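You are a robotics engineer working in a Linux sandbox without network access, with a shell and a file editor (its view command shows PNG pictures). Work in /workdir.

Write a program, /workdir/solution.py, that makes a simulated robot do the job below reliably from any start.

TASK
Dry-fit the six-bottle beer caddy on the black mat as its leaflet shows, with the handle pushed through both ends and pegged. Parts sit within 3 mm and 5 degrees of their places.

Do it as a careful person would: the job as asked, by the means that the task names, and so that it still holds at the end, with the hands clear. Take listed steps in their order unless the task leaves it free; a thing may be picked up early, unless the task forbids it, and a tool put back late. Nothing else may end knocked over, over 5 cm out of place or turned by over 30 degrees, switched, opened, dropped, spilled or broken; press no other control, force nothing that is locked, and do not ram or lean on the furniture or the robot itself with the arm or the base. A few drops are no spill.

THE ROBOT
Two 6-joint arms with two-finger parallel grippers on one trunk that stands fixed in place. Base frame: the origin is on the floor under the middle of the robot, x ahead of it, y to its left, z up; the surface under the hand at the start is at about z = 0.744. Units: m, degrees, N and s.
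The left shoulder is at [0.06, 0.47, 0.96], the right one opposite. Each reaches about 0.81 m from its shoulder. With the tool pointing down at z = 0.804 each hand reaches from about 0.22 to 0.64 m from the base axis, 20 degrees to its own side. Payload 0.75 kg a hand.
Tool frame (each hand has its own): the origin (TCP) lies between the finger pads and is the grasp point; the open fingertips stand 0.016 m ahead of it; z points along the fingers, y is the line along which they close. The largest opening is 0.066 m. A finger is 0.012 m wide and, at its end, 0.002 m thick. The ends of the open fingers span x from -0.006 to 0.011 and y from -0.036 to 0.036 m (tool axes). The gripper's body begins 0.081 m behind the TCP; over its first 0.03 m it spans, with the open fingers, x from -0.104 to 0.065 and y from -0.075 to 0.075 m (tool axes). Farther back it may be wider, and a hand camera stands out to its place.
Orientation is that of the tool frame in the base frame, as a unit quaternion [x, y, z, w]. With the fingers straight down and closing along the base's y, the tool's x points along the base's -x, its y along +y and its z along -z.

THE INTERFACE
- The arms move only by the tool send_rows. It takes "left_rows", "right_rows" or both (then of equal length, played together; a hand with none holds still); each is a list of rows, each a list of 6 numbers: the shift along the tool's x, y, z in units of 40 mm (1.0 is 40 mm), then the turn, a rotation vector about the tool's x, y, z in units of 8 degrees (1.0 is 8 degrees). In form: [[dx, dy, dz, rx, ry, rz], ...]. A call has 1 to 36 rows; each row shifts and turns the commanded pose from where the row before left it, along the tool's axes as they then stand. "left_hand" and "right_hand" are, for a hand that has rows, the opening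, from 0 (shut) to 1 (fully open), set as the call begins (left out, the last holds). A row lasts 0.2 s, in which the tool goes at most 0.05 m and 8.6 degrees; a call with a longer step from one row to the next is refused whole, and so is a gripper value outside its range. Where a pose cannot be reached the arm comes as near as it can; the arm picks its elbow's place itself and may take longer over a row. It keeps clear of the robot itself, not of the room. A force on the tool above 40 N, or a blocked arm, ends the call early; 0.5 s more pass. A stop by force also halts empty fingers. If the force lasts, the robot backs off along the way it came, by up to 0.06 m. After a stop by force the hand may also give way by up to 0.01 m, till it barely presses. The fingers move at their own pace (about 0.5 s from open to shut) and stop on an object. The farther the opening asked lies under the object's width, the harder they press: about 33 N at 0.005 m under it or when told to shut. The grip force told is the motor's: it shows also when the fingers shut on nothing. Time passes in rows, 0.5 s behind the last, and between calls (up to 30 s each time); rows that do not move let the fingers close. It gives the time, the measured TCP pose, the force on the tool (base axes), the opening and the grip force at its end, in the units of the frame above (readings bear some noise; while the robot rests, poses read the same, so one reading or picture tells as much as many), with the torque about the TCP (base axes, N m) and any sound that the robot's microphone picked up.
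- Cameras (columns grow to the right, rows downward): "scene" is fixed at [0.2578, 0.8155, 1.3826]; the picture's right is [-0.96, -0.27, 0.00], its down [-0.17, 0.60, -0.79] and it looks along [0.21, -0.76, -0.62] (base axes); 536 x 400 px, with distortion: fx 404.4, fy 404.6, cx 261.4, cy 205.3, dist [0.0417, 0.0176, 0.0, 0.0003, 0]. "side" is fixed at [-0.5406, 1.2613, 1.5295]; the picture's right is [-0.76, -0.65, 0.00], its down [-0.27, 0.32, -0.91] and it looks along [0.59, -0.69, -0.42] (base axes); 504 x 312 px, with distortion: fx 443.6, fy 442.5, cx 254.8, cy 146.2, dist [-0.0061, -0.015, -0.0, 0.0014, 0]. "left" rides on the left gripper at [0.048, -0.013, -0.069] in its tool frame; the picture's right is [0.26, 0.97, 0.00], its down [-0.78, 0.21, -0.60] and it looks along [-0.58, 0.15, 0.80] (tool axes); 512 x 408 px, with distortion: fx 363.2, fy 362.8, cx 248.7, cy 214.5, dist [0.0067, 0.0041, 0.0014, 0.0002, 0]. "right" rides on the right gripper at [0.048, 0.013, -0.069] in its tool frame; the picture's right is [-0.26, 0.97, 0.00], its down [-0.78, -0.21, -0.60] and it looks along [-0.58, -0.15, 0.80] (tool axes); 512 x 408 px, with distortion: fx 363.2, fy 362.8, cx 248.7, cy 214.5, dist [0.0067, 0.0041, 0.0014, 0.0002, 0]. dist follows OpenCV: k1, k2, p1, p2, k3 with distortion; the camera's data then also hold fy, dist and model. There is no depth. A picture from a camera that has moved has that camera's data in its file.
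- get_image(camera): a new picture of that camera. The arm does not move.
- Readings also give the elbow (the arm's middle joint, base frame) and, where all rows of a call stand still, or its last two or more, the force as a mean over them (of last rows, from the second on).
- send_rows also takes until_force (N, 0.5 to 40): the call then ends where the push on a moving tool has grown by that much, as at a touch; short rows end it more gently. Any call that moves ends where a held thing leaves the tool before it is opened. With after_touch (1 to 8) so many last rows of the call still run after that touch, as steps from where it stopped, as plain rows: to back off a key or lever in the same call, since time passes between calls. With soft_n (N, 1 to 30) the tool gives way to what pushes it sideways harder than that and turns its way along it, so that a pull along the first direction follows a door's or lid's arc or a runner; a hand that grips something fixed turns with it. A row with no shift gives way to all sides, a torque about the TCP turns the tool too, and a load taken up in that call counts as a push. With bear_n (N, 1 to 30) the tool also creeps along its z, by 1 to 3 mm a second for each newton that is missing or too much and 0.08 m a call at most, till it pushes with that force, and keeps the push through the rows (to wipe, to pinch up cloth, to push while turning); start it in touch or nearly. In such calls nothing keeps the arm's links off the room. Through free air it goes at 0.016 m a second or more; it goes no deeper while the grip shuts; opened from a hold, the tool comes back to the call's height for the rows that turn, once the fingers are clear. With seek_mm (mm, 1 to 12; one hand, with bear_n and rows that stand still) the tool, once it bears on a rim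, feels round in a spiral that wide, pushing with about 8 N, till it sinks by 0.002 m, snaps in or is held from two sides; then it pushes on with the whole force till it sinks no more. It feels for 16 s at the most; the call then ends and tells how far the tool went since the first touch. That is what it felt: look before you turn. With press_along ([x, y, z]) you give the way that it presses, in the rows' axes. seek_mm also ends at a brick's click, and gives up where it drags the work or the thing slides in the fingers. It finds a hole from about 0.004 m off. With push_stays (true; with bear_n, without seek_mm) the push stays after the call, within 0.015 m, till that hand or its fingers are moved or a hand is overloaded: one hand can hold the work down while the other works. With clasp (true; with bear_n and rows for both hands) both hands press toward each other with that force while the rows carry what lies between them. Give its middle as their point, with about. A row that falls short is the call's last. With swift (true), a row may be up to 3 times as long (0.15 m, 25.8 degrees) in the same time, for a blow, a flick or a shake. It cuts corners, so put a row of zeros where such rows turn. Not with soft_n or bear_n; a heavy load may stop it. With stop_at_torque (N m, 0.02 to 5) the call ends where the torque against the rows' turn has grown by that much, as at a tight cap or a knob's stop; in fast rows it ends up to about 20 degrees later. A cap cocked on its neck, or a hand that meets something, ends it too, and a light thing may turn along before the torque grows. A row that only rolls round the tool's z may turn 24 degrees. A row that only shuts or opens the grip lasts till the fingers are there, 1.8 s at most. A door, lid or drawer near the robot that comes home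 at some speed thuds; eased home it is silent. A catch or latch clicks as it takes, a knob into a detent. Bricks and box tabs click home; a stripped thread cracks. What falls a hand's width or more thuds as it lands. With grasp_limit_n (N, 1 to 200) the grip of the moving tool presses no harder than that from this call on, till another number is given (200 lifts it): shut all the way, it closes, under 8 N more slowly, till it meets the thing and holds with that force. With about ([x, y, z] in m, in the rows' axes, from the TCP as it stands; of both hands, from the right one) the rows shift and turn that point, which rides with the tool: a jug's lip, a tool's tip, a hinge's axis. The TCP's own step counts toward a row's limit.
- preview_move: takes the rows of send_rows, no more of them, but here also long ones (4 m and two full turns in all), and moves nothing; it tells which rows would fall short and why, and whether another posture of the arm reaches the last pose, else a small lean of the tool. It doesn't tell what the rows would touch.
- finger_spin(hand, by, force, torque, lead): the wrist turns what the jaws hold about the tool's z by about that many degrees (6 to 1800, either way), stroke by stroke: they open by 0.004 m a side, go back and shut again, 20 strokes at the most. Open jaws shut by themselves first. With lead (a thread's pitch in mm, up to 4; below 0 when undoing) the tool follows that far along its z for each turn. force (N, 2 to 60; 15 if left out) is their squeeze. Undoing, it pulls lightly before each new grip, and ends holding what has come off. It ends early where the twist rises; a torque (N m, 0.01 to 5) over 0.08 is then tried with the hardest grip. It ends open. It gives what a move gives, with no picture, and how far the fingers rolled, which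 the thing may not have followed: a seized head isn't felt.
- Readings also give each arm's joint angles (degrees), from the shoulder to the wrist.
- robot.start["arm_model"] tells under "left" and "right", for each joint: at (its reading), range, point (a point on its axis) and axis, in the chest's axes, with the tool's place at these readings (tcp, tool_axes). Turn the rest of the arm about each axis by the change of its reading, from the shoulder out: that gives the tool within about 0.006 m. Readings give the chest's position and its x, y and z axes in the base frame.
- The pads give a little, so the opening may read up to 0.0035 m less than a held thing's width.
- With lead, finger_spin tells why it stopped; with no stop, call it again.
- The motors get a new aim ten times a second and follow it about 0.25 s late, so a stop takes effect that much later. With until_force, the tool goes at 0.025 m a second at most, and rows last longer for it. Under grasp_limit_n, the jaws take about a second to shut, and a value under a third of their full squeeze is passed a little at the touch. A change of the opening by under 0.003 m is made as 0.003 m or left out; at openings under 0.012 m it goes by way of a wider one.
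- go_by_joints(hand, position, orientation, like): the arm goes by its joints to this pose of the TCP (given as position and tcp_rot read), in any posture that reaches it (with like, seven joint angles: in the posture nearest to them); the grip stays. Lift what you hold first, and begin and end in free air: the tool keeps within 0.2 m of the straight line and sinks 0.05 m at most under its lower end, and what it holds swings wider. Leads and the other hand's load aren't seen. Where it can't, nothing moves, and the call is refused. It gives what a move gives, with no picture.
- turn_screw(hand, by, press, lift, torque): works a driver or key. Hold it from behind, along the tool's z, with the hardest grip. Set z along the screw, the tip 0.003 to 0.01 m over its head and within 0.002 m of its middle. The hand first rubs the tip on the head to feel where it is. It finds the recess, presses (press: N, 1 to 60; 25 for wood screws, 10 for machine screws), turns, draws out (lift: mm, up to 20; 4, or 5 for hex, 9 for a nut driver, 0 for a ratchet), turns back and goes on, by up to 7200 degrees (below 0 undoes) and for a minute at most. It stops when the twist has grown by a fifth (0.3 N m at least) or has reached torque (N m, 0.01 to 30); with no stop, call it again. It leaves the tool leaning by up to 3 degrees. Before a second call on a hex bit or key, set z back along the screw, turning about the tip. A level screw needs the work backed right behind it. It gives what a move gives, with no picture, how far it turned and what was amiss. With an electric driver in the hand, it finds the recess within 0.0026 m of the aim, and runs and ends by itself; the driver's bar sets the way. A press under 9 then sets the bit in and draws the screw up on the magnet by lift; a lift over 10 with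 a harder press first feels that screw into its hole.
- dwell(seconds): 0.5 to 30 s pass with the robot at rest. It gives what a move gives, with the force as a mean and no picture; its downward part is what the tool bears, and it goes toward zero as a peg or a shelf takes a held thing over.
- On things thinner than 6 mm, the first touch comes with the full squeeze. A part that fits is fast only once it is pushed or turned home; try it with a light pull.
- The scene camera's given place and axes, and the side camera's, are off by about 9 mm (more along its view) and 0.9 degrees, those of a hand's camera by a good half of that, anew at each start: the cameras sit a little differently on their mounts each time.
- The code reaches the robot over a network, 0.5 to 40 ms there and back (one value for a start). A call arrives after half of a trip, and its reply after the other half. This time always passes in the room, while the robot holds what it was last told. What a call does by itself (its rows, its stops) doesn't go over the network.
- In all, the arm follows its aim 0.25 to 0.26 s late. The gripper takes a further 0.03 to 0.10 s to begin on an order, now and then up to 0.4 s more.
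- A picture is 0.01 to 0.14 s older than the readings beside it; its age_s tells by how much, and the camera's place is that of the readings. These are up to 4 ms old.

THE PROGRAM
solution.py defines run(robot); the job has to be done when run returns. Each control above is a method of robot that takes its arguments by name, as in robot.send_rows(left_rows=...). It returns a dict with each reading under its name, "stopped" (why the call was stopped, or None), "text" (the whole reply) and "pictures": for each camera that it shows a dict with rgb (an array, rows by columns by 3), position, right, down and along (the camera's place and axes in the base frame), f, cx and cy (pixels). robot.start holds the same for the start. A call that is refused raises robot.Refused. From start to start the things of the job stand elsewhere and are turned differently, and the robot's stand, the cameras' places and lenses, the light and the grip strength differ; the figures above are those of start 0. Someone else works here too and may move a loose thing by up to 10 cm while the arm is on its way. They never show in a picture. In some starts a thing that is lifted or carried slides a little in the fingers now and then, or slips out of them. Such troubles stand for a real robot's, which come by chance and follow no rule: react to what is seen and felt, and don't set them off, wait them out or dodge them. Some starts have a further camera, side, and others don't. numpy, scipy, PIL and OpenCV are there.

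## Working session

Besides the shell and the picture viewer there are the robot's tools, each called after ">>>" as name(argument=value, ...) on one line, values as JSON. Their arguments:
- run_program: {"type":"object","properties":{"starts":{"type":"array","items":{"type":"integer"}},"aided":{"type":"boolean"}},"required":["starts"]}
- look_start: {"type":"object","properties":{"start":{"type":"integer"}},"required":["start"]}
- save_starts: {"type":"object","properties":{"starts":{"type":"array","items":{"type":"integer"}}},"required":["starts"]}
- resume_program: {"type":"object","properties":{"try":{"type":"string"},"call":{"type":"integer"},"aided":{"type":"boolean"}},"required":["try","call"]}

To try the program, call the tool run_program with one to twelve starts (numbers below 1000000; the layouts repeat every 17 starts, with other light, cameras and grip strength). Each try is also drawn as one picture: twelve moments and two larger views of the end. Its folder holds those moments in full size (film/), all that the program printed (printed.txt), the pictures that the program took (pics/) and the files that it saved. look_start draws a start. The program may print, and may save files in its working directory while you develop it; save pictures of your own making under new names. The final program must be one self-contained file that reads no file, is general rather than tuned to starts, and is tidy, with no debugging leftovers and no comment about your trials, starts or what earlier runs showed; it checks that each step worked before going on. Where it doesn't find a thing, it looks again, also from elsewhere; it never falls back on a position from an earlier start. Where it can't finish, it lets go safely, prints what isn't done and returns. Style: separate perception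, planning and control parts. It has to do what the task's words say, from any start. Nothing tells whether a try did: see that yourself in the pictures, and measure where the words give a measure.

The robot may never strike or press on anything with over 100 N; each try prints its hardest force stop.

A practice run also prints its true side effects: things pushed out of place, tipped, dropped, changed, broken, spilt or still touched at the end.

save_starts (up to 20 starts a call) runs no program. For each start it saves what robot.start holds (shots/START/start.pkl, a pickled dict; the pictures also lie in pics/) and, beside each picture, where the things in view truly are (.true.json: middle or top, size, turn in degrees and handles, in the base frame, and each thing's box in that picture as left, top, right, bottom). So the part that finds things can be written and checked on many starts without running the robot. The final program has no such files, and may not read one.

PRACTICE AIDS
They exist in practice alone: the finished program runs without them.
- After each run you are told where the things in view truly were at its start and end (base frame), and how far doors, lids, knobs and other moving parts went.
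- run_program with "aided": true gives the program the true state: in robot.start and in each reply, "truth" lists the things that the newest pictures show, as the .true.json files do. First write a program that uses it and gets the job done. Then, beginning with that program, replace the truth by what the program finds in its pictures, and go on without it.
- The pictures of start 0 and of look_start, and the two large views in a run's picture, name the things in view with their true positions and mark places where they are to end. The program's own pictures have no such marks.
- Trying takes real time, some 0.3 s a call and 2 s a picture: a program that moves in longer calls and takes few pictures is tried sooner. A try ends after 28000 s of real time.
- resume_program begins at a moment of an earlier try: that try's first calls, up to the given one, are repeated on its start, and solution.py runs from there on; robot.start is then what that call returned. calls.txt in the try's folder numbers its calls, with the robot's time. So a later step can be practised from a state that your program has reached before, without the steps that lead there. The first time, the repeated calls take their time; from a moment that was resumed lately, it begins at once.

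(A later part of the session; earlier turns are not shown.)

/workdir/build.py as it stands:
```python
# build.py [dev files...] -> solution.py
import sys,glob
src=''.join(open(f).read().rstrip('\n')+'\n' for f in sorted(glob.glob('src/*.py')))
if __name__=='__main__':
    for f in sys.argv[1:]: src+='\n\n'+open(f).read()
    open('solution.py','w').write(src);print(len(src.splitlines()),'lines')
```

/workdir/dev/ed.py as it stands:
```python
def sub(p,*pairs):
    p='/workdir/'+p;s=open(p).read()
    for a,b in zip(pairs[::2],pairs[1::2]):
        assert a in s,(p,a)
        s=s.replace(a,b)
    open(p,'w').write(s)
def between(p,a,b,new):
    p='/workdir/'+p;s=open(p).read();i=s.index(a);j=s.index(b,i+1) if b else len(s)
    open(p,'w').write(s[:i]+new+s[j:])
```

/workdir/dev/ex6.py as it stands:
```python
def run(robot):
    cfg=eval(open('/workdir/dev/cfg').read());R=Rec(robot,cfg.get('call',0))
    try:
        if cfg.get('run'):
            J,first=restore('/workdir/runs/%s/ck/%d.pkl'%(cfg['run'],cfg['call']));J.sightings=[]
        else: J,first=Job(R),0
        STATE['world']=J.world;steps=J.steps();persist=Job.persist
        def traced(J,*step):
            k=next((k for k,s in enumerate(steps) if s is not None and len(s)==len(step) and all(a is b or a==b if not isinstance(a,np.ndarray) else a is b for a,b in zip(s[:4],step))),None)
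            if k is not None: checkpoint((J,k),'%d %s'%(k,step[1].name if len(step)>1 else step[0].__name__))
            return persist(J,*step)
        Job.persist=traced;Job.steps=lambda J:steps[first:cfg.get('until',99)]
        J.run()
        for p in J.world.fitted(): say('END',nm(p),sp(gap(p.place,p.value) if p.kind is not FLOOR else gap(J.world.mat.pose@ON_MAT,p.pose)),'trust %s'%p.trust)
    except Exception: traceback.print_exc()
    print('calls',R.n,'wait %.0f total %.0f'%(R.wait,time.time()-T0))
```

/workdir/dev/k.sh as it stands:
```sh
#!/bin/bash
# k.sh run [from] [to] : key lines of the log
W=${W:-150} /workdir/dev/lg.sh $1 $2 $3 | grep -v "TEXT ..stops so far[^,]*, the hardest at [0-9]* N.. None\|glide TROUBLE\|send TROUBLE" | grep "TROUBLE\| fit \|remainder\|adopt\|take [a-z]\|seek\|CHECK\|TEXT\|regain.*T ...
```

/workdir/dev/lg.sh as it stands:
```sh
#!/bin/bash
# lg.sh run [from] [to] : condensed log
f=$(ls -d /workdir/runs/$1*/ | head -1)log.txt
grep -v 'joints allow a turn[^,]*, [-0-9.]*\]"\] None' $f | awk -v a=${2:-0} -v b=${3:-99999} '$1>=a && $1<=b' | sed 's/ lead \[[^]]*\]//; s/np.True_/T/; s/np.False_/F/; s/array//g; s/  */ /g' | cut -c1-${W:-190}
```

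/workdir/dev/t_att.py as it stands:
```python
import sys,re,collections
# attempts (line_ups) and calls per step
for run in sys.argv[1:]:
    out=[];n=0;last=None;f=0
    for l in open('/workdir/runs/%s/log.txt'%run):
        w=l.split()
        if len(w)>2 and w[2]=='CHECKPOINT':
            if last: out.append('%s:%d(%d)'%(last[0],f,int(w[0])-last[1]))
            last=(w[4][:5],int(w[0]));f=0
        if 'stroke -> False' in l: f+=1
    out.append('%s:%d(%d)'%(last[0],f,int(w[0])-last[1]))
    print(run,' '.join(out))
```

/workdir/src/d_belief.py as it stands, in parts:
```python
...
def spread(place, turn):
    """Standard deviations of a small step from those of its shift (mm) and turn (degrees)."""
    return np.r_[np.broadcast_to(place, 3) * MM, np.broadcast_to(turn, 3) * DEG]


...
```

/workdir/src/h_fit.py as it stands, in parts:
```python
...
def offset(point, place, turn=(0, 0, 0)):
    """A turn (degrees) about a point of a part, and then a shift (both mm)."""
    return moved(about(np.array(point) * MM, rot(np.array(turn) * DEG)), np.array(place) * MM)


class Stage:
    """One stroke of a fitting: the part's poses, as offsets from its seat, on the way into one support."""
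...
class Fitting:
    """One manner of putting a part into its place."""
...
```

```bash
cd /workdir && W=200 dev/lg.sh 054_start179 170 222 | grep -v regain
```

```text
 170 14 glide -> right err [1.2 0.1 0.7] 0.2 F [ 0. 1. -7.] w 40.6
 170 14 plan -> [('left', 1.0)]
 170 14 fit end_panel1 fitting 0.0 left c[ -0. -0. 131.] tilt 75 head -4 q[ 50. 42. 90. -111. 48. -45.] cost 1.0
 171 15 travel -> 3 corners q[ 20. -22. 108. 0. 80. 20.] right err [-1. -2.9 2.1] 0.6 F [8. 3. 6.] w 40.6
 173 18 travel -> 3 corners q[ 50. 37. 90. -106. 47. -52.] left err [-1.2 -2.3 2.5] 0.5 F [ 0. -2. 3.] w 11.6
 173 18 line_up 
 173 19 best -> right promise 0.68
 175 21 travel -> 2 corners q[ 75. 45. 90. -79. 79. 20.] right err [-0.1 2.3 0. ] 0.2 F [-4. -8. 5.] w 66.0
 176 22 look -> right floor0 1582/0.57 end_panel0 1576/0.36 end_panel1 1170/0.55 red_slat0 126/0.25 top_rail0 803/0.62 top_rail1 70/0.38 | inhand [ 2.2 0. -0.1 0.3 -3.5 0.4]
 177 22 glide -> left err [0.9 0.1 3.4] 0.5 F [-9. 12. 1.] w 11.6
 178 23 look -> right floor0 1526/0.57 end_panel0 1580/0.34 end_panel1 1179/0.53 top_rail0 819/0.60 top_rail1 71/0.37 | inhand [ 2.2 0. -0.2 0.4 -3.4 0.4]
 178 23 settle [-1.7 0.4 -2.4 0.4 0.2 -0.2]
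 179 24 settle -> [-1. 1.1 -0.4 0.3 -0. -0. ]
 180 24 look -> right floor0 1515/0.57 end_panel0 1535/0.34 end_panel1 1185/0.49 top_rail0 793/0.60 top_rail1 71/0.35 | inhand [ 2.2 0. -0.2 0.4 -3.4 0.4]
 180 24 settle [-0.8 1. -0.4 0.2 -0. -0. ]
 180 24 settle -> [-0.8 1. -0.4 0.2 -0. -0. ]
 180 24 line_up -> doubt 0.33
 180 24 stroke 
 181 26 glide -> left err [1. 0. 6.] 0.6 F [ 8. -9. 0.] w 11.6
 182 27 look -> right floor0 1428/0.56 end_panel0 1480/0.39 end_panel1 1100/0.53 top_rail0 783/0.57 top_rail1 71/0.39 | inhand [ 2.2 0. -0.5 0.2 -2. -0.3]
 182 27 remainder -> 6.2 of 5.5 astray 3.1 off [-0.9 2.9 6. 1.2 0.9 -0.3]
 182 27 stroke -> False
 183 28 glide -> left err [ 0.7 -0. -0.8] 0.2 F [ 11. -12. -3.] w 11.6
 183 28 line_up 
 183 28 best -> right promise 0.42
 184 29 look -> right floor0 1528/0.57 end_panel0 1469/0.41 end_panel1 1167/0.54 top_rail0 807/0.60 top_rail1 71/0.51 | inhand [ 2.3 0. -0.4 0.2 -2. -0.3]
 185 29 glide -> left err [-0.2 0.1 -0.9] 0.4 F [-4. 5. 2.] w 11.6
 185 29 settle [ 0.8 -1.1 0.9 -0.3 -0.2 0. ]
 185 29 settle -> [ 0.8 -1.1 0.9 -0.3 -0.2 0. ]
 185 29 line_up -> doubt 0.45
 185 29 stroke 
 186 31 glide -> left err [1.7 1.7 5. ] 0.5 F [ 11. -13. -2.] w 11.6
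 187 32 look -> right floor0 1428/0.58 end_panel0 1471/0.38 end_panel1 1084/0.54 top_rail0 807/0.58 top_rail1 71/0.55 | inhand [ 2.3 -0. -0.9 0.1 -1.5 -0.6]
 187 32 remainder -> 4.7 of 5.5 astray 3.8 off [ 1.7 3.4 4.6 0.6 0.1 -0.2]
 187 32 stroke -> True
 187 32 stroke 
 188 33 glide -> left err [1.3 1.7 2.2] 0.4 F [ 10. -12. -3.] w 11.6
 189 33 glide -> left err [1.8 1.5 2.3] 0.7 F [-9. 11. 4.] w 11.6
 190 34 look -> right floor0 1335/0.55 end_panel0 1455/0.39 end_panel1 935/0.49 top_rail0 808/0.61 top_rail1 71/0.37 | inhand [ 2.8 -0. -0.8 0.2 -1.4 -0.3]
 190 34 remainder -> 1.2 of 4.0 astray 2.2 off [ 1.5 1.5 1.2 0.3 -0.2 -0.2]
 190 34 stroke -> True
 191 35 grip -> left F [-7. 11. 4.] w 39.6
 192 35 glide -> left err [-0.2 1.3 -0.9] 0.4 F [ 8. -11. -8.] w 39.6
 193 36 look -> right floor0 1335/0.56 end_panel0 1445/0.38 end_panel1 1312/0.47 top_rail0 820/0.59 top_rail1 71/0.46
 193 36 fit -> (([ 0.2, 0.3, -0.4, -0.5, 0.2, 0.1]), 'floor', ([ 2.3, -2.1, 1.3, 0.4, 0. , -3.7]))
 193 36 adopt -> ('end_panel1', T, ([ 0.2, 0.3, -0.4, -0.5, 0.2, 0.1]))
 194 37 travel -> 4 corners q[ 20. -22. 108. 0. 80. 20.] left err [-1.1 -0.1 4.2] 0.6 F [-1. -0. -7.] w 39.6
 195 38 travel -> 2 corners q[ 20. -22. 108. 0. 80. 20.] right err [ 0.2 -0.1 1.1] 0.6 F [8. 4. 5.] w 66.0
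 195 38 END floor0 [ 2.3 -2.1 1.3 0.4 0. -3.7] trust [3. 3.]
 195 38 END end_panel0 [ 0.1 0.7 -0.5 -0.3 -0. -0.1] trust [3. 3.]
 195 38 END end_panel1 [ 0.2 0.3 -0.4 -0.5 0.2 0.1] trust [3. 3.]
```

```bash
cd /workdir && python3 - <<'E'
exec(open('dev/ed.py').read())
between('src/h_fit.py','        strokes = [(-4, -5, 23, 1)','    return [Fitting(world, place, [(world.floor, tip)]','''        strokes = [(-4, -5, 23), (-4, -5, 14.5 - wiggle), (0, wiggle, 12 - wiggle), (0, 1.5, 6)]
        path = [offset(tip, (x, inward * y, z), (-4.5 * inward, 1.5, 0)) for x, y, z in strokes]
        return [Stage(0, spread((1.5, 1.2, 2), (1, 0.6, 0.35)), path, 8.5),
                Stage(0, None, [path[-1], offset(tip, (0, 0, 5)), offset(tip, (0, 0, -2))], 4)]

''')
E
python3 build.py dev/trace.py dev/ex6.py; echo "dict(until=4)" > dev/cfg
```

```text
3624 lines
```

>>> run_program(starts=[179,183,175,159,174,178])

```text
start 179: the program ran to its end; ended at 321 s after 183 calls; force stops 0; side effects: none; picture: runs/055_start179/film.png
truly, at the start (base frame, m): caddy floor middle [0.552, -0.002, 0.751], turned -90.0 degrees; end panel middle [0.505, -0.332, 0.874], turned 0.0 degrees; pale slat middle [0.419, 0.395, 0.763], turned 0.0 degrees; red slat middle [0.419, 0.226, 0.763], turned 0.0 degrees; pale slat middle [0.419, 0.311, 0.763], turned 0.0 degrees; top rail middle [0.35, -0.002, 0.757], turned -90.0 degrees; short divider middle [0.505, -0.207, 0.781], turned 0.0 degrees; handle peg middle [0.584, 0.298, 0.772], turned 129.0 degrees; end panel middle [0.505, -0.396, 0.874], turned 0.0 degrees; pale slat middle [0.419, 0.353, 0.763], turned 0.0 degrees; red slat middle [0.481, 0.159, 0.754], turned 180.0 degrees; pale slat middle [0.419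, 0.269, 0.763], turned 0.0 degrees; top rail middle [0.412, -0.002, 0.757], turned -90.0 degrees; short divider middle [0.505, -0.267, 0.781], turned 0.0 degrees; handle peg middle [0.265, 0.201, 0.766], turned -52.0 degrees; long divider middle [0.335, -0.293, 0.786], turned -90.0 degrees
truly, at the end (base frame, m): caddy floor middle [0.552, -0.002, 0.751], turned -93.0 degrees; end panel middle [0.546, -0.114, 0.872], turned -3.0 degrees; pale slat middle [0.419, 0.395, 0.763], turned 0.0 degrees; red slat middle [0.419, 0.226, 0.763], turned 0.0 degrees; pale slat middle [0.419, 0.311, 0.763], turned 0.0 degrees; top rail middle [0.35, -0.002, 0.757], turned -90.0 degrees; short divider middle [0.505, -0.207, 0.781], turned 0.0 degrees; handle peg middle [0.584, 0.298, 0.772], turned 129.0 degrees; end panel middle [0.559, 0.11, 0.872], turned 177.0 degrees; pale slat middle [0.419, 0.353, 0.763], turned 0.0 degrees; red slat middle [0.481, 0.159, 0.754], turned 180.0 degrees; pale slat middle [0.419, 0.269, 0.763], turned 0.0 degrees; top rail middle [0.412, -0.002, 0.757], turned -90.0 degrees; short divider middle [0.505, -0.267, 0.781], turned 0.0 degrees; handle peg middle [0.265, 0.201, 0.766], turned -52.0 degrees; long divider middle [0.335, -0.293, 0.786], turned -90.0 degrees
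Trouble: the end panel does not go in
Not done: one long divider is not fitted; one short divider is not fitted; one short divider is not fitted; one red slat is not fitted; one red slat is not fitted; one pale slat is not fitted; one pale slat is not fitted; one pale slat is not fitted; one pale slat is not fitted; one top rail is not fitted; one top rail is not fitted; one handle is not fitted; one peg is not fitted; one peg is not fitted
calls 183 wait 141 total 230

start 183: the program ran to its end; ended at 284 s after 156 calls; force stops 0; side effects: none; picture: runs/055_start183/film.png
truly, at the start (base frame, m): caddy floor middle [0.547, -0.004, 0.751], turned -94.0 degrees; end panel middle [0.505, -0.332, 0.874], turned 0.0 degrees; pale slat middle [0.539, 0.438, 0.748], turned -17.0 degrees; red slat middle [0.417, 0.227, 0.763], turned 0.0 degrees; pale slat middle [0.419, 0.311, 0.763], turned 0.0 degrees; top rail middle [0.35, -0.002, 0.757], turned -90.0 degrees; short divider middle [0.505, -0.207, 0.781], turned 0.0 degrees; handle peg middle [0.58, 0.33, 0.77], turned -52.0 degrees; end panel middle [0.505, -0.396, 0.874], turned 0.0 degrees; pale slat middle [0.419, 0.353, 0.763], turned 0.0 degrees; red slat middle [0.419, 0.185, 0.763], turned 0.0 degrees; pale slat middle [0.419, 0.269, 0.763], turned 0.0 degrees; top rail middle [0.402, 0.003, 0.757], turned -88.0 degrees; short divider middle [0.505, -0.267, 0.781], turned 0.0 degrees; handle peg middle [0.59, 0.212, 0.772], turned -90.0 degrees; long divider middle [0.335, -0.293, 0.786], turned -90.0 degrees
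truly, at the end (base frame, m): caddy floor middle [0.55, -0.001, 0.751], turned -93.0 degrees; end panel middle [0.543, -0.113, 0.872], turned -3.0 degrees; pale slat middle [0.539, 0.438, 0.748], turned -17.0 degrees; red slat middle [0.417, 0.227, 0.763], turned 0.0 degrees; pale slat middle [0.419, 0.311, 0.763], turned 0.0 degrees; top rail middle [0.35, -0.002, 0.757], turned -90.0 degrees; short divider middle [0.505, -0.207, 0.781], turned 0.0 degrees; handle peg middle [0.58, 0.33, 0.77], turned -52.0 degrees; end panel middle [0.556, 0.111, 0.872], turned 177.0 degrees; pale slat middle [0.419, 0.353, 0.763], turned 0.0 degrees; red slat middle [0.419, 0.185, 0.763], turned 0.0 degrees; pale slat middle [0.419, 0.269, 0.763], turned 0.0 degrees; top rail middle [0.402, 0.003, 0.757], turned -88.0 degrees; short divider middle [0.505, -0.267, 0.781], turned 0.0 degrees; handle peg middle [0.59, 0.212, 0.772], turned -90.0 degrees; long divider middle [0.335, -0.293, 0.786], turned -90.0 degrees
Not done: one long divider is not fitted; one short divider is not fitted; one short divider is not fitted; one red slat is not fitted; one red slat is not fitted; one pale slat is not fitted; one pale slat is not fitted; one pale slat is not fitted; one pale slat is not fitted; one top rail is not fitted; one top rail is not fitted; one handle is not fitted; one peg is not fitted; one peg is not fitted
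calls 156 wait 114 total 183

start 175: the program ran to its end; ended at 266 s after 152 calls; force stops 0; side effects: none; picture: runs/055_start175/film.png
truly, at the start (base frame, m): caddy floor middle [0.551, 0.001, 0.751], turned -87.0 degrees; end panel middle [0.505, -0.332, 0.874], turned 0.0 degrees; pale slat middle [0.643, 0.366, 0.753], turned -91.0 degrees; red slat middle [0.419, 0.227, 0.763], turned 0.0 degrees; pale slat middle [0.419, 0.311, 0.763], turned 0.0 degrees; top rail middle [0.35, -0.002, 0.757], turned -90.0 degrees; short divider middle [0.505, -0.207, 0.781], turned 0.0 degrees; handle peg middle [0.569, 0.306, 0.77], turned -54.0 degrees; end panel middle [0.505, -0.395, 0.874], turned 0.0 degrees; pale slat middle [0.419, 0.353, 0.763], turned 0.0 degrees; red slat middle [0.419, 0.185, 0.763], turned 0.0 degrees; pale slat middle [0.419, 0.269, 0.763], turned 0.0 degrees; top rail middle [0.412, -0.002, 0.757], turned -90.0 degrees; short divider middle [0.505, -0.267, 0.781], turned 0.0 degrees; handle peg middle [0.545, 0.386, 0.77], turned -36.0 degrees; long divider middle [0.335, -0.292, 0.786], turned -90.0 degrees
truly, at the end (base frame, m): caddy floor middle [0.551, -0.002, 0.751], turned -94.0 degrees; end panel middle [0.544, -0.114, 0.872], turned -4.0 degrees; pale slat middle [0.643, 0.366, 0.753], turned -91.0 degrees; red slat middle [0.419, 0.227, 0.763], turned 0.0 degrees; pale slat middle [0.419, 0.311, 0.763], turned 0.0 degrees; top rail middle [0.35, -0.002, 0.757], turned -90.0 degrees; short divider middle [0.505, -0.207, 0.781], turned 0.0 degrees; handle peg middle [0.569, 0.306, 0.77], turned -54.0 degrees; end panel middle [0.558, 0.109, 0.872], turned 177.0 degrees; pale slat middle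 [0.419, 0.353, 0.763], turned 0.0 degrees; red slat middle [0.419, 0.185, 0.763], turned 0.0 degrees; pale slat middle [0.419, 0.269, 0.763], turned 0.0 degrees; top rail middle [0.412, -0.002, 0.757], turned -90.0 degrees; short divider middle [0.505, -0.267, 0.781], turned 0.0 degrees; handle peg middle [0.545, 0.386, 0.77], turned -36.0 degrees; long divider middle [0.335, -0.292, 0.786], turned -90.0 degrees
Not done: one long divider is not fitted; one short divider is not fitted; one short divider is not fitted; one red slat is not fitted; one red slat is not fitted; one pale slat is not fitted; one pale slat is not fitted; one pale slat is not fitted; one pale slat is not fitted; one top rail is not fitted; one top rail is not fitted; one handle is not fitted; one peg is not fitted; one peg is not fitted; one end panel sits 5.5 mm and 3.1 degrees off
calls 152 wait 115 total 194

start 159: the program ran to its end; ended at 278 s after 132 calls; force stops 0; side effects: none; picture: runs/055_start159/film.png
truly, at the start (base frame, m): caddy floor middle [0.552, -0.002, 0.751], turned -90.0 degrees; end panel middle [0.505, -0.332, 0.874], turned 0.0 degrees; pale slat middle [0.419, 0.395, 0.763], turned 0.0 degrees; red slat middle [0.419, 0.226, 0.763], turned 0.0 degrees; pale slat middle [0.4, 0.437, 0.753], turned 172.0 degrees; top rail middle [0.35, -0.002, 0.757], turned -90.0 degrees; short divider middle [0.505, -0.207, 0.781], turned 0.0 degrees; handle peg middle [0.627, 0.246, 0.766], turned 103.0 degrees; end panel middle [0.505, -0.396, 0.874], turned 0.0 degrees; pale slat middle [0.419, 0.353, 0.763], turned 0.0 degrees; red slat middle [0.419, 0.185, 0.763], turned 0.0 degrees; pale slat middle [0.419, 0.269, 0.763], turned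 0.0 degrees; top rail middle [0.412, -0.002, 0.757], turned -90.0 degrees; short divider middle [0.505, -0.267, 0.781], turned 0.0 degrees; handle peg middle [0.567, 0.216, 0.772], turned -151.0 degrees; long divider middle [0.335, -0.293, 0.786], turned -90.0 degrees
truly, at the end (base frame, m): caddy floor middle [0.551, -0.003, 0.751], turned -93.0 degrees; end panel middle [0.545, -0.114, 0.872], turned -3.0 degrees; pale slat middle [0.419, 0.395, 0.763], turned 0.0 degrees; red slat middle [0.419, 0.226, 0.763], turned 0.0 degrees; pale slat middle [0.4, 0.437, 0.753], turned 172.0 degrees; top rail middle [0.35, -0.002, 0.757], turned -90.0 degrees; short divider middle [0.505, -0.207, 0.781], turned 0.0 degrees; handle peg middle [0.627, 0.246, 0.766], turned 103.0 degrees; end panel middle [0.558, 0.109, 0.872], turned 177.0 degrees; pale slat middle [0.419, 0.353, 0.763], turned 0.0 degrees; red slat middle [0.419, 0.185, 0.763], turned 0.0 degrees; pale slat middle [0.419, 0.269, 0.763], turned 0.0 degrees; top rail middle [0.412, -0.002, 0.757], turned -90.0 degrees; short divider middle [0.505, -0.267, 0.781], turned 0.0 degrees; handle peg middle [0.567, 0.216, 0.772], turned -151.0 degrees; long divider middle [0.335, -0.293, 0.786], turned -90.0 degrees
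Not done: one long divider is not fitted; one short divider is not fitted; one short divider is not fitted; one red slat is not fitted; one red slat is not fitted; one pale slat is not fitted; one pale slat is not fitted; one pale slat is not fitted; one pale slat is not fitted; one top rail is not fitted; one top rail is not fitted; one handle is not fitted; one peg is not fitted; one peg is not fitted
calls 132 wait 107 total 200

start 174: the program ran to its end; ended at 191 s after 101 calls; force stops 0; side effects: none; picture: runs/055_start174/film.png
truly, at the start (base frame, m): caddy floor middle [0.552, -0.002, 0.751], turned -90.0 degrees; end panel middle [0.505, -0.332, 0.874], turned 0.0 degrees; pale slat middle [0.419, 0.395, 0.763], turned 0.0 degrees; red slat middle [0.419, 0.226, 0.763], turned 0.0 degrees; pale slat middle [0.419, 0.311, 0.763], turned 0.0 degrees; top rail middle [0.35, -0.002, 0.757], turned -90.0 degrees; short divider middle [0.505, -0.207, 0.781], turned 0.0 degrees; handle peg middle [0.567, 0.271, 0.772], turned -176.0 degrees; end panel middle [0.505, -0.396, 0.874], turned 0.0 degrees; pale slat middle [0.419, 0.353, 0.763], turned 0.0 degrees; red slat middle [0.419, 0.185, 0.763], turned 0.0 degrees; pale slat middle [0.419, 0.269, 0.763], turned 0.0 degrees; top rail middle [0.412, -0.002, 0.757], turned -90.0 degrees; short divider middle [0.505, -0.267, 0.781], turned 0.0 degrees; handle peg middle [0.59, 0.177, 0.77], turned 119.0 degrees; long divider middle [0.335, -0.293, 0.786], turned -90.0 degrees
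truly, at the end (base frame, m): caddy floor middle [0.552, -0.001, 0.751], turned -94.0 degrees; end panel middle [0.545, -0.113, 0.872], turned -3.0 degrees; pale slat middle [0.419, 0.395, 0.763], turned 0.0 degrees; red slat middle [0.419, 0.226, 0.763], turned 0.0 degrees; pale slat middle [0.419, 0.311, 0.763], turned 0.0 degrees; top rail middle [0.35, -0.002, 0.757], turned -90.0 degrees; short divider middle [0.505, -0.207, 0.781], turned 0.0 degrees; handle peg middle [0.567, 0.271, 0.772], turned -176.0 degrees; end panel middle [0.559, 0.111, 0.872], turned 176.0 degrees; pale slat middle [0.419, 0.353, 0.763], turned 0.0 degrees; red slat middle [0.419, 0.185, 0.763], turned 0.0 degrees; pale slat middle [0.419, 0.269, 0.763], turned 0.0 degrees; top rail middle [0.412, -0.002, 0.757], turned -90.0 degrees; short divider middle [0.505, -0.267, 0.781], turned 0.0 degrees; handle peg middle [0.59, 0.177, 0.77], turned 119.0 degrees; long divider middle [0.335, -0.293, 0.786], turned -90.0 degrees
Trouble: the end panel is not where it was
Not done: one long divider is not fitted; one short divider is not fitted; one short divider is not fitted; one red slat is not fitted; one red slat is not fitted; one pale slat is not fitted; one pale slat is not fitted; one pale slat is not fitted; one pale slat is not fitted; one top rail is not fitted; one top rail is not fitted; one handle is not fitted; one peg is not fitted; one peg is not fitted
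calls 101 wait 71 total 126

start 178: the program ran to its end; ended at 257 s after 137 calls; force stops 0; side effects: none; picture: runs/055_start178/film.png
truly, at the start (base frame, m): caddy floor middle [0.552, -0.002, 0.751], turned -90.0 degrees; end panel middle [0.505, -0.332, 0.874], turned 0.0 degrees; pale slat middle [0.419, 0.395, 0.763], turned 0.0 degrees; red slat middle [0.419, 0.227, 0.763], turned 0.0 degrees; pale slat middle [0.419, 0.311, 0.763], turned 0.0 degrees; top rail middle [0.35, -0.002, 0.757], turned -90.0 degrees; short divider middle [0.505, -0.207, 0.781], turned 0.0 degrees; handle peg middle [0.465, 0.165, 0.765], turned -91.0 degrees; end panel middle [0.505, -0.395, 0.874], turned 0.0 degrees; pale slat middle [0.419, 0.353, 0.763], turned 0.0 degrees; red slat middle [0.419, 0.185, 0.763], turned 0.0 degrees; pale slat middle [0.419, 0.269, 0.763], turned 0.0 degrees; top rail middle [0.41, -0.004, 0.757], turned -91.0 degrees; short divider middle [0.505, -0.267, 0.781], turned 0.0 degrees; handle peg middle [0.594, 0.373, 0.77], turned 114.0 degrees; long divider middle [0.335, -0.292, 0.786], turned -90.0 degrees
truly, at the end (base frame, m): caddy floor middle [0.552, -0.002, 0.751], turned -93.0 degrees; end panel middle [0.545, -0.114, 0.872], turned -3.0 degrees; pale slat middle [0.419, 0.395, 0.763], turned 0.0 degrees; red slat middle [0.419, 0.227, 0.763], turned 0.0 degrees; pale slat middle [0.419, 0.311, 0.763], turned 0.0 degrees; top rail middle [0.35, -0.002, 0.757], turned -90.0 degrees; short divider middle [0.505, -0.207, 0.781], turned 0.0 degrees; handle peg middle [0.465, 0.165, 0.765], turned -91.0 degrees; end panel middle [0.558, 0.11, 0.872], turned 177.0 degrees; pale slat middle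 [0.419, 0.353, 0.763], turned 0.0 degrees; red slat middle [0.419, 0.185, 0.763], turned 0.0 degrees; pale slat middle [0.419, 0.269, 0.763], turned 0.0 degrees; top rail middle [0.41, -0.004, 0.757], turned -91.0 degrees; short divider middle [0.505, -0.267, 0.781], turned 0.0 degrees; handle peg middle [0.594, 0.373, 0.77], turned 114.0 degrees; long divider middle [0.335, -0.292, 0.786], turned -90.0 degrees
Not done: one long divider is not fitted; one short divider is not fitted; one short divider is not fitted; one red slat is not fitted; one red slat is not fitted; one pale slat is not fitted; one pale slat is not fitted; one pale slat is not fitted; one pale slat is not fitted; one top rail is not fitted; one top rail is not fitted; one handle is not fitted; one peg is not fitted; one peg is not fitted
calls 137 wait 100 total 167
```

```bash
cd /workdir && python3 dev/t_att.py $(ls runs | grep ^055); for r in $(ls runs | grep ^055); do echo $r; W=170 dev/k.sh $r | grep "rem\|fit\|TROU"; done
```

```text
055_start159 surve:0(21) set_f:0(52) end:0(20) end:0(39)
055_start174 surve:0(10) set_f:0(32) end:0(21) end:0(38)
055_start175 surve:0(11) set_f:0(53) end:3(50) end:0(38)
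055_start178 surve:0(12) set_f:0(68) end:0(21) end:0(36)
055_start179 surve:0(10) set_f:0(68) end:0(23) end:5(82)
055_start183 surve:0(12) set_f:0(67) end:0(20) end:2(57)
055_start159
80 fit end_panel0 f0.0 right c[ 1. -0. 158.] tilt 75 head -3 q[ 52. 38. 91. -100. 54. -52.] cost 1.0
87 rem 3.2 a 2.8 off [ 0.1 -2.7 2.9 -1. -0.4 0. ]
90 rem 1.8 a 0.7 off [ 0.4 -0.7 1.8 0.3 0.1 -0.1]
93 fit -> (([ 0.2, -0.4, 0.1, -0.1, 0.2, -0.2]), 'floor', ([-0.2, -1.3, 0.3, 0.1, 0.1, -3.3]))
114 fit end_panel1 f0.0 left c[ -0. -0. 130.] tilt 75 head -3 q[ 50. 41. 93. -112. 49. -44.] cost 0.9
124 rem 4.5 a 2.7 off [ 0.5 2.6 4.3 1.4 -0.1 -0.2]
127 rem 2.6 a 0.3 off [ 0.3 -0.1 2.6 -0.4 0.5 -0. ]
130 fit -> (([ 0.4, 0.2, 0. , -0.1, 0.2, 0. ]), 'floor', ([ 0.4, -1.3, 0.3, 0.1, 0.1, -3.3]))
055_start174
50 fit end_panel0 f0.0 right c[ 1. 0. 159.] tilt 75 head -4 q[ 52. 39. 91. -100. 54. -52.] cost 1.0
57 rem 3.8 a 2.6 off [ 0.2 -2.7 3.6 -0.8 -0.1 0.1]
60 rem 2.0 a 0.7 off [ 0.2 -0.6 2. -0. 0. 0.2]
63 fit -> (([ 0.2, -0.4, 0.1, -0.2, 0.1, 0.2]), 'floor', ([-1.1, -0.1, 0.6, 0.1, 0.1, -3.5]))
74 approach TROUBLE the end panel is not where it was
74 take TROUBLE the end panel is not where it was
84 fit end_panel1 f0.0 left c[ 17. 0. 130.] tilt 60 head -4 q[ 49. 36. 91. -87. 38. -67.] cost 1.2
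93 rem 4.4 a 1.9 off [-0.1 2. 4.2 0.7 0.4 -0.1]
96 rem 1.4 a 0.4 off [-0.3 -0.1 1.4 -0.2 0.2 -0.2]
99 fit -> (([ 0. , 0.3, -0.2, -0.1, 0.2, -0.2]), 'floor', ([-1.1, -0.3, 0.4, 0.1, 0. , -3.3]))
055_start175
71 fit end_panel0 f0.0 right c[ -0. 0. 159.] tilt 75 head -4 q[ 52. 38. 91. -100. 54. -52.] cost 1.0
82 rem 8.5 a 3.9 off [-2.1 -3.5 8.1 -1.7 1. 0.9]
89 rem 8.2 a 4.3 off [-2.5 -3.6 7.8 -1.4 1.2 0.6]
92 rem 16.3 a 2.6 off [-1.7 -1.3 16.3 -0.1 2.1 0.5]
98 rem 6.4 a 5.7 off [-3.6 -4.1 5.9 -1. 2.9 0.3]
101 rem 15.7 a 4.7 off [-3.8 -0.7 15.7 0.4 3.3 0. ]
108 rem 4.0 a 3.0 off [ 0.1 -3. 3.7 -1.3 -0.4 0. ]
111 rem 1.6 a 1.4 off [ 0.7 -1.1 1.6 -0.2 -0.2 0.2]
114 fit -> (([ 0.3, -0.2, -0. , 0.1, 0. , -0.1]), 'floor', ([-0.2, -1.6, 0.2, 0.2, 0. , -3.6]))
131 fit end_panel1 f0.0 left c[ 0. -0. 130.] tilt 75 head -4 q[ 49. 42. 92. -112. 48. -44.] cost 0.9
144 rem 4.0 a 3.2 off [ 0.5 3.1 3.7 1.1 -0.3 -0.3]
147 rem 2.1 a 0.2 off [-0.2 0.3 2.1 -0.3 -0. 0.1]
150 fit -> (([ 0.1, 0.4, -0.4, -0.1, 0.1, 0.1]), 'floor', ([ 0.4, -1.5, 0.1, 0.2, 0.1, -3.5]))
055_start178
87 fit end_panel0 f0.0 right c[ 0. -0. 159.] tilt 75 head -4 q[ 52. 38. 91. -100. 54. -51.] cost 1.0
95 rem 4.0 a 2.2 off [ 0.1 -2.4 3.9 -0.4 0.2 0.1]
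98 rem 2.3 a 0.5 off [0.3 0.3 2.3 0.4 0.1 0.2]
101 fit -> (([ 0.1, -0.4, 0.5, 0.3, 0.2, -0.1]), 'floor', ([-0.9, -0.3, 0.7, 0.2, 0.1, -3.1]))
119 fit end_panel1 f0.0 left c[ 0. 0. 129.] tilt 75 head -4 q[ 50. 41. 93. -112. 49. -43.] cost 0.9
129 rem 6.0 a 2.1 off [ 0. 2.1 5.8 1.6 0.3 -0.1]
132 rem 2.7 a 0.8 off [0.4 0.6 2.7 0.5 0.1 0.1]
135 fit -> (([ 0.1, 0.5, -0.5, 0. , 0.2, 0.1]), 'floor', ([-0.1, -0.7, 0.4, 0.2, 0. , -3.4]))
055_start179
87 fit end_panel0 f0.0 right c[ 1. 0. 161.] tilt 76 head -4 q[ 52. 38. 93. -101. 55. -50.] cost 0.9
95 rem 4.0 a 3.4 off [ 0.1 -3.3 3.7 -1.5 -0.3 0.1]
98 rem 1.9 a 1.6 off [ 0.6 -1.3 1.9 -0.7 -0.2 0. ]
101 fit -> (([ 0.3, -0.7, -0. , -0.5, -0.2, -0.2]), 'floor', ([-1.1, -0.3, 0.7, 0. , 0.1, -3.5]))
119 fit end_panel1 f0.0 left c[ 0. -0. 130.] tilt 67 head -4 q[ 49. 39. 90. -100. 41. -56.] cost 1.0
129 rem 7.8 a 3.6 off [-0.4 3.9 7.5 1.3 1. -0.4]
132 rem 16.0 a 1.8 off [-0.9 1.2 16. -0.6 2.3 0.4]
139 rem 7.2 a 3.9 off [-1.9 3.6 6.9 0.5 2.1 0. ]
142 rem 15.1 a 3.5 off [-2. 2.2 15.1 -0. 3.1 0.3]
151 rem 9.2 a 1.3 off [ 1.1 0.8 9.2 0.2 0.2 -0.2]
156 rem 7.2 a 7.3 off [-5.4 4.3 6.6 1.3 2.8 -0.1]
159 fit TROUBLE the end panel does not go in
160 fit end_panel1 f0.0 left c[ 0. 0. 128.] tilt 85 head -4 q[ 51. 47. 91. -122. 59. -34.] cost 1.0
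166 rem 7.7 a 4.5 off [-2.7 3.6 7.3 1.3 1.7 -0. ]
169 rem 15.1 a 3.4 off [-1.5 2.6 15.1 0.7 1.8 -0.4]
175 rem 3.6 a 4.5 off [ 1.8 4. 3.3 1.2 -0.2 -0.1]
178 rem 0.1 a 2.5 off [ 1.2 2. 0.1 0.3 -0.8 0.2]
181 fit -> (([-0.2, 0.6, -0.3, -0.1, 0.2, 0.3]), 'floor', ([-0.7, -0.3, 0.7, -0. , 0.1, -3.3]))
055_start183
86 fit end_panel0 f0.0 right c[ 0. 0. 159.] tilt 75 head -5 q[ 53. 38. 91. -98. 55. -53.] cost 1.0
93 rem 4.4 a 2.6 off [ 0.2 -2.6 4.2 -1.1 -0. 0.2]
96 rem 2.5 a 0.4 off [-0.1 0.4 2.5 0.1 0.3 -0.4]
99 fit -> (([ 0.3, -0.1, -0.1, 0. , 0.1, -0.1]), 'floor', ([-1.4, -1.8, 0.7, 0.1, 0.1, -3.9]))
117 fit end_panel1 f0.0 left c[ 0. -0. 128.] tilt 75 head -5 q[ 49. 41. 94. -114. 48. -42.] cost 0.9
127 rem 8.3 a 2.9 off [-0.9 3.1 8. 1.2 0.8 0. ]
130 rem 13.6 a 4.3 off [ 2.8 3.4 13.6 0.4 1.2 -0.3]
136 rem 6.7 a 5.0 off [-1.7 4.7 6.2 1.7 1.2 -0.1]
139 rem 13.5 a 3.8 off [-1.9 2.6 13.5 0.9 2.2 0.2]
141 rem 13.8 a 4.0 off [-2.6 2.2 13.8 0.4 3. 0.2]
148 rem 6.5 a 5.2 off [-2.7 4.3 6.1 1.7 1.5 0.2]
151 rem 3.1 a 3.9 off [ 2.3 2.8 3.1 1. -0.6 -0.1]
154 fit -> (([ 0.1, 1.3, -0.6, 0.3, -0.1, -0.1]), 'floor', ([-0.7, -3.1, 0.6, 0.1, 0.1, -3.2]))
```

```bash
cd /workdir && python3 - <<'E'
exec(open('dev/ed.py').read())
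sub('src/h_fit.py','strokes = [(-4, -5, 23), (-4, -5, 14.5 - wiggle), (0, wiggle, 12 - wiggle), (0, 1.5, 6)]','strokes = [(-1.5, -5, 23), (-1.5, -5, 14.5 - wiggle), (wiggle, wiggle, 12 - wiggle), (wiggle, 1.5, 6)]',
'spread((1.5, 1.2, 2), (1, 0.6, 0.35)), path, 8.5)','spread((1.2, 1.2, 2), (1, 0.6, 0.35)), path, 7.5)')
E
python3 build.py dev/trace.py dev/ex6.py; W=220 dev/lg.sh 055_start174 63 80
```

```text
3624 lines
 63 88 look -> left floor0 662/0.57 end_panel0 1654/0.49 end_panel1 491/0.52
 63 88 fit -> (([ 0.2, -0.4, 0.1, -0.2, 0.1, 0.2]), 'floor', ([-1.1, -0.1, 0.6, 0.1, 0.1, -3.5]))
 63 88 adopt -> ('end_panel0', T, ([ 0.2, -0.4, 0.1, -0.2, 0.1, 0.2]))
 63 88 CHECKPOINT 3 end panel 63
 63 89 plan -> [('right', 0.0), ('left', 1.2)]
 63 89 take end_panel1 right c[ 0. 0. 160.] tilt 67 head -0 q[ 16. 8. 139. -155. 36. -15.] cost 0.0
 65 90 travel -> 4 corners q[ 22. -11. 152. -141. 34. -25.] right err [ 0.8 2.6 -0.7] 0.4 F [1. 2. 3.] w 65.5
 66 91 look -> right floor0 154/0.67 end_panel0 162/0.54 end_panel1 1677/0.54 short_divider0 183/0.66 short_divider1 250/0.58
 67 91 glide -> right err [-0.6 0.4 -0.9] 0.2 F [-8. -2. 3.] w 39.6
 68 92 look -> right floor0 87/0.61 end_panel1 1527/0.50 short_divider0 112/0.70
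 69 93 glide -> right err [-0.9 -0.3 -0.3] 0.2 F [-7. -3. 3.] w 39.6
 69 93 settle [ 0.6 -0.3 0.8 -0.2 -0.1 -0.1]
 69 93 settle -> [ 0.6 -0.3 0.8 -0.2 -0.1 -0.1]
 70 93 take -> [-0.8 0. -0.3 0. 0.1 -0. ]
 71 94 glide -> right err [-1. -1. 0.3] 0.3 F [ 1. 0. -12.] w 11.5
 71 94 plan -> [('right', 0.0), ('left', 1.2)]
 72 96 travel -> 4 corners q[ 73. 12. 103. -88. 29. -86.] right err [-1.4 -0.9 -1.2] 0.4 F [ -3. -10. -1.] w 11.5
 72 96 take end_panel1 left c[ 16. -0. 100.] tilt 75 head -133 q[34. 37. 79. 73. 91. 55.] cost 1.2
 73 98 travel -> 3 corners q[ 27. 34. 72. 71. 100. 63.] left err [-0.7 -1. 0.6] 0.4 F [19. -9. -2.] w 66.0
 74 99 regain -> ('end_panel1', False)
 74 99 look -> left floor0 164/0.65 end_panel1 1952/0.37! long_divider0 196/0.48 top_rail0 300/0.62 top_rail1 601/0.60 handle0 348/0.66 | inhand [ 60.5 0.1 1.8 -170.8 -0.4 56.2]
 74 99 approach TROUBLE the end panel is not where it was
 74 99 take TROUBLE the end panel is not where it was
 74 99 recover 
 75 100 look -> right floor0 627/0.61 end_panel1 1240/0.53 red_slat0 82/0.36 pale_slat0 166/0.73 pale_slat1 228/0.57 pale_slat2 263/0.60 pale_slat3 294/0.58 | inhand [ 60.7 -0.4 3.3 -169.5 0.3 58.6]
 75 101 plan -> [('right', 0.0), ('left', 1.2)]
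 76 101 travel -> 2 corners q[ 73. 12. 110. -98. 31. -67.] right err [-0.1 0.9 0.1] 0.4 F [0. 0. 4.] w 11.5
 76 101 take end_panel1 left c[ 16. -0. 130.] tilt 60 head -141 q[38. 41. 62. 58. 94. 71.] cost 1.2
 77 102 travel -> 2 corners q[ 31. 45. 47. 58. 106. 77.] left err [0.6 0.6 0.2] 0.1 F [-20. 12. -4.] w 66.0
 78 103 look -> left floor0 329/0.77 end_panel1 1490/0.45 long_divider0 349/0.67 red_slat0 297/0.68 red_slat1 151/0.64 top_rail0 743/0.52 top_rail1 699/0.63 handle0 361/0.60 | inhand [ 32.8 -0.3 2.3 -161. 0.6 79.5]
 79 104 glide -> left err [ 0.9 -0.4 0.5] 0.5 F [ 18. -12. -1.] w 40.1
 80 105 look -> left end_panel1 1776/0.43 long_divider0 154/0.60 top_rail0 233/0.49 top_rail1 445/0.56 handle0 242/0.63 | inhand [ 33.6 -0.3 1.5 -161. 0.5 79.5]
```

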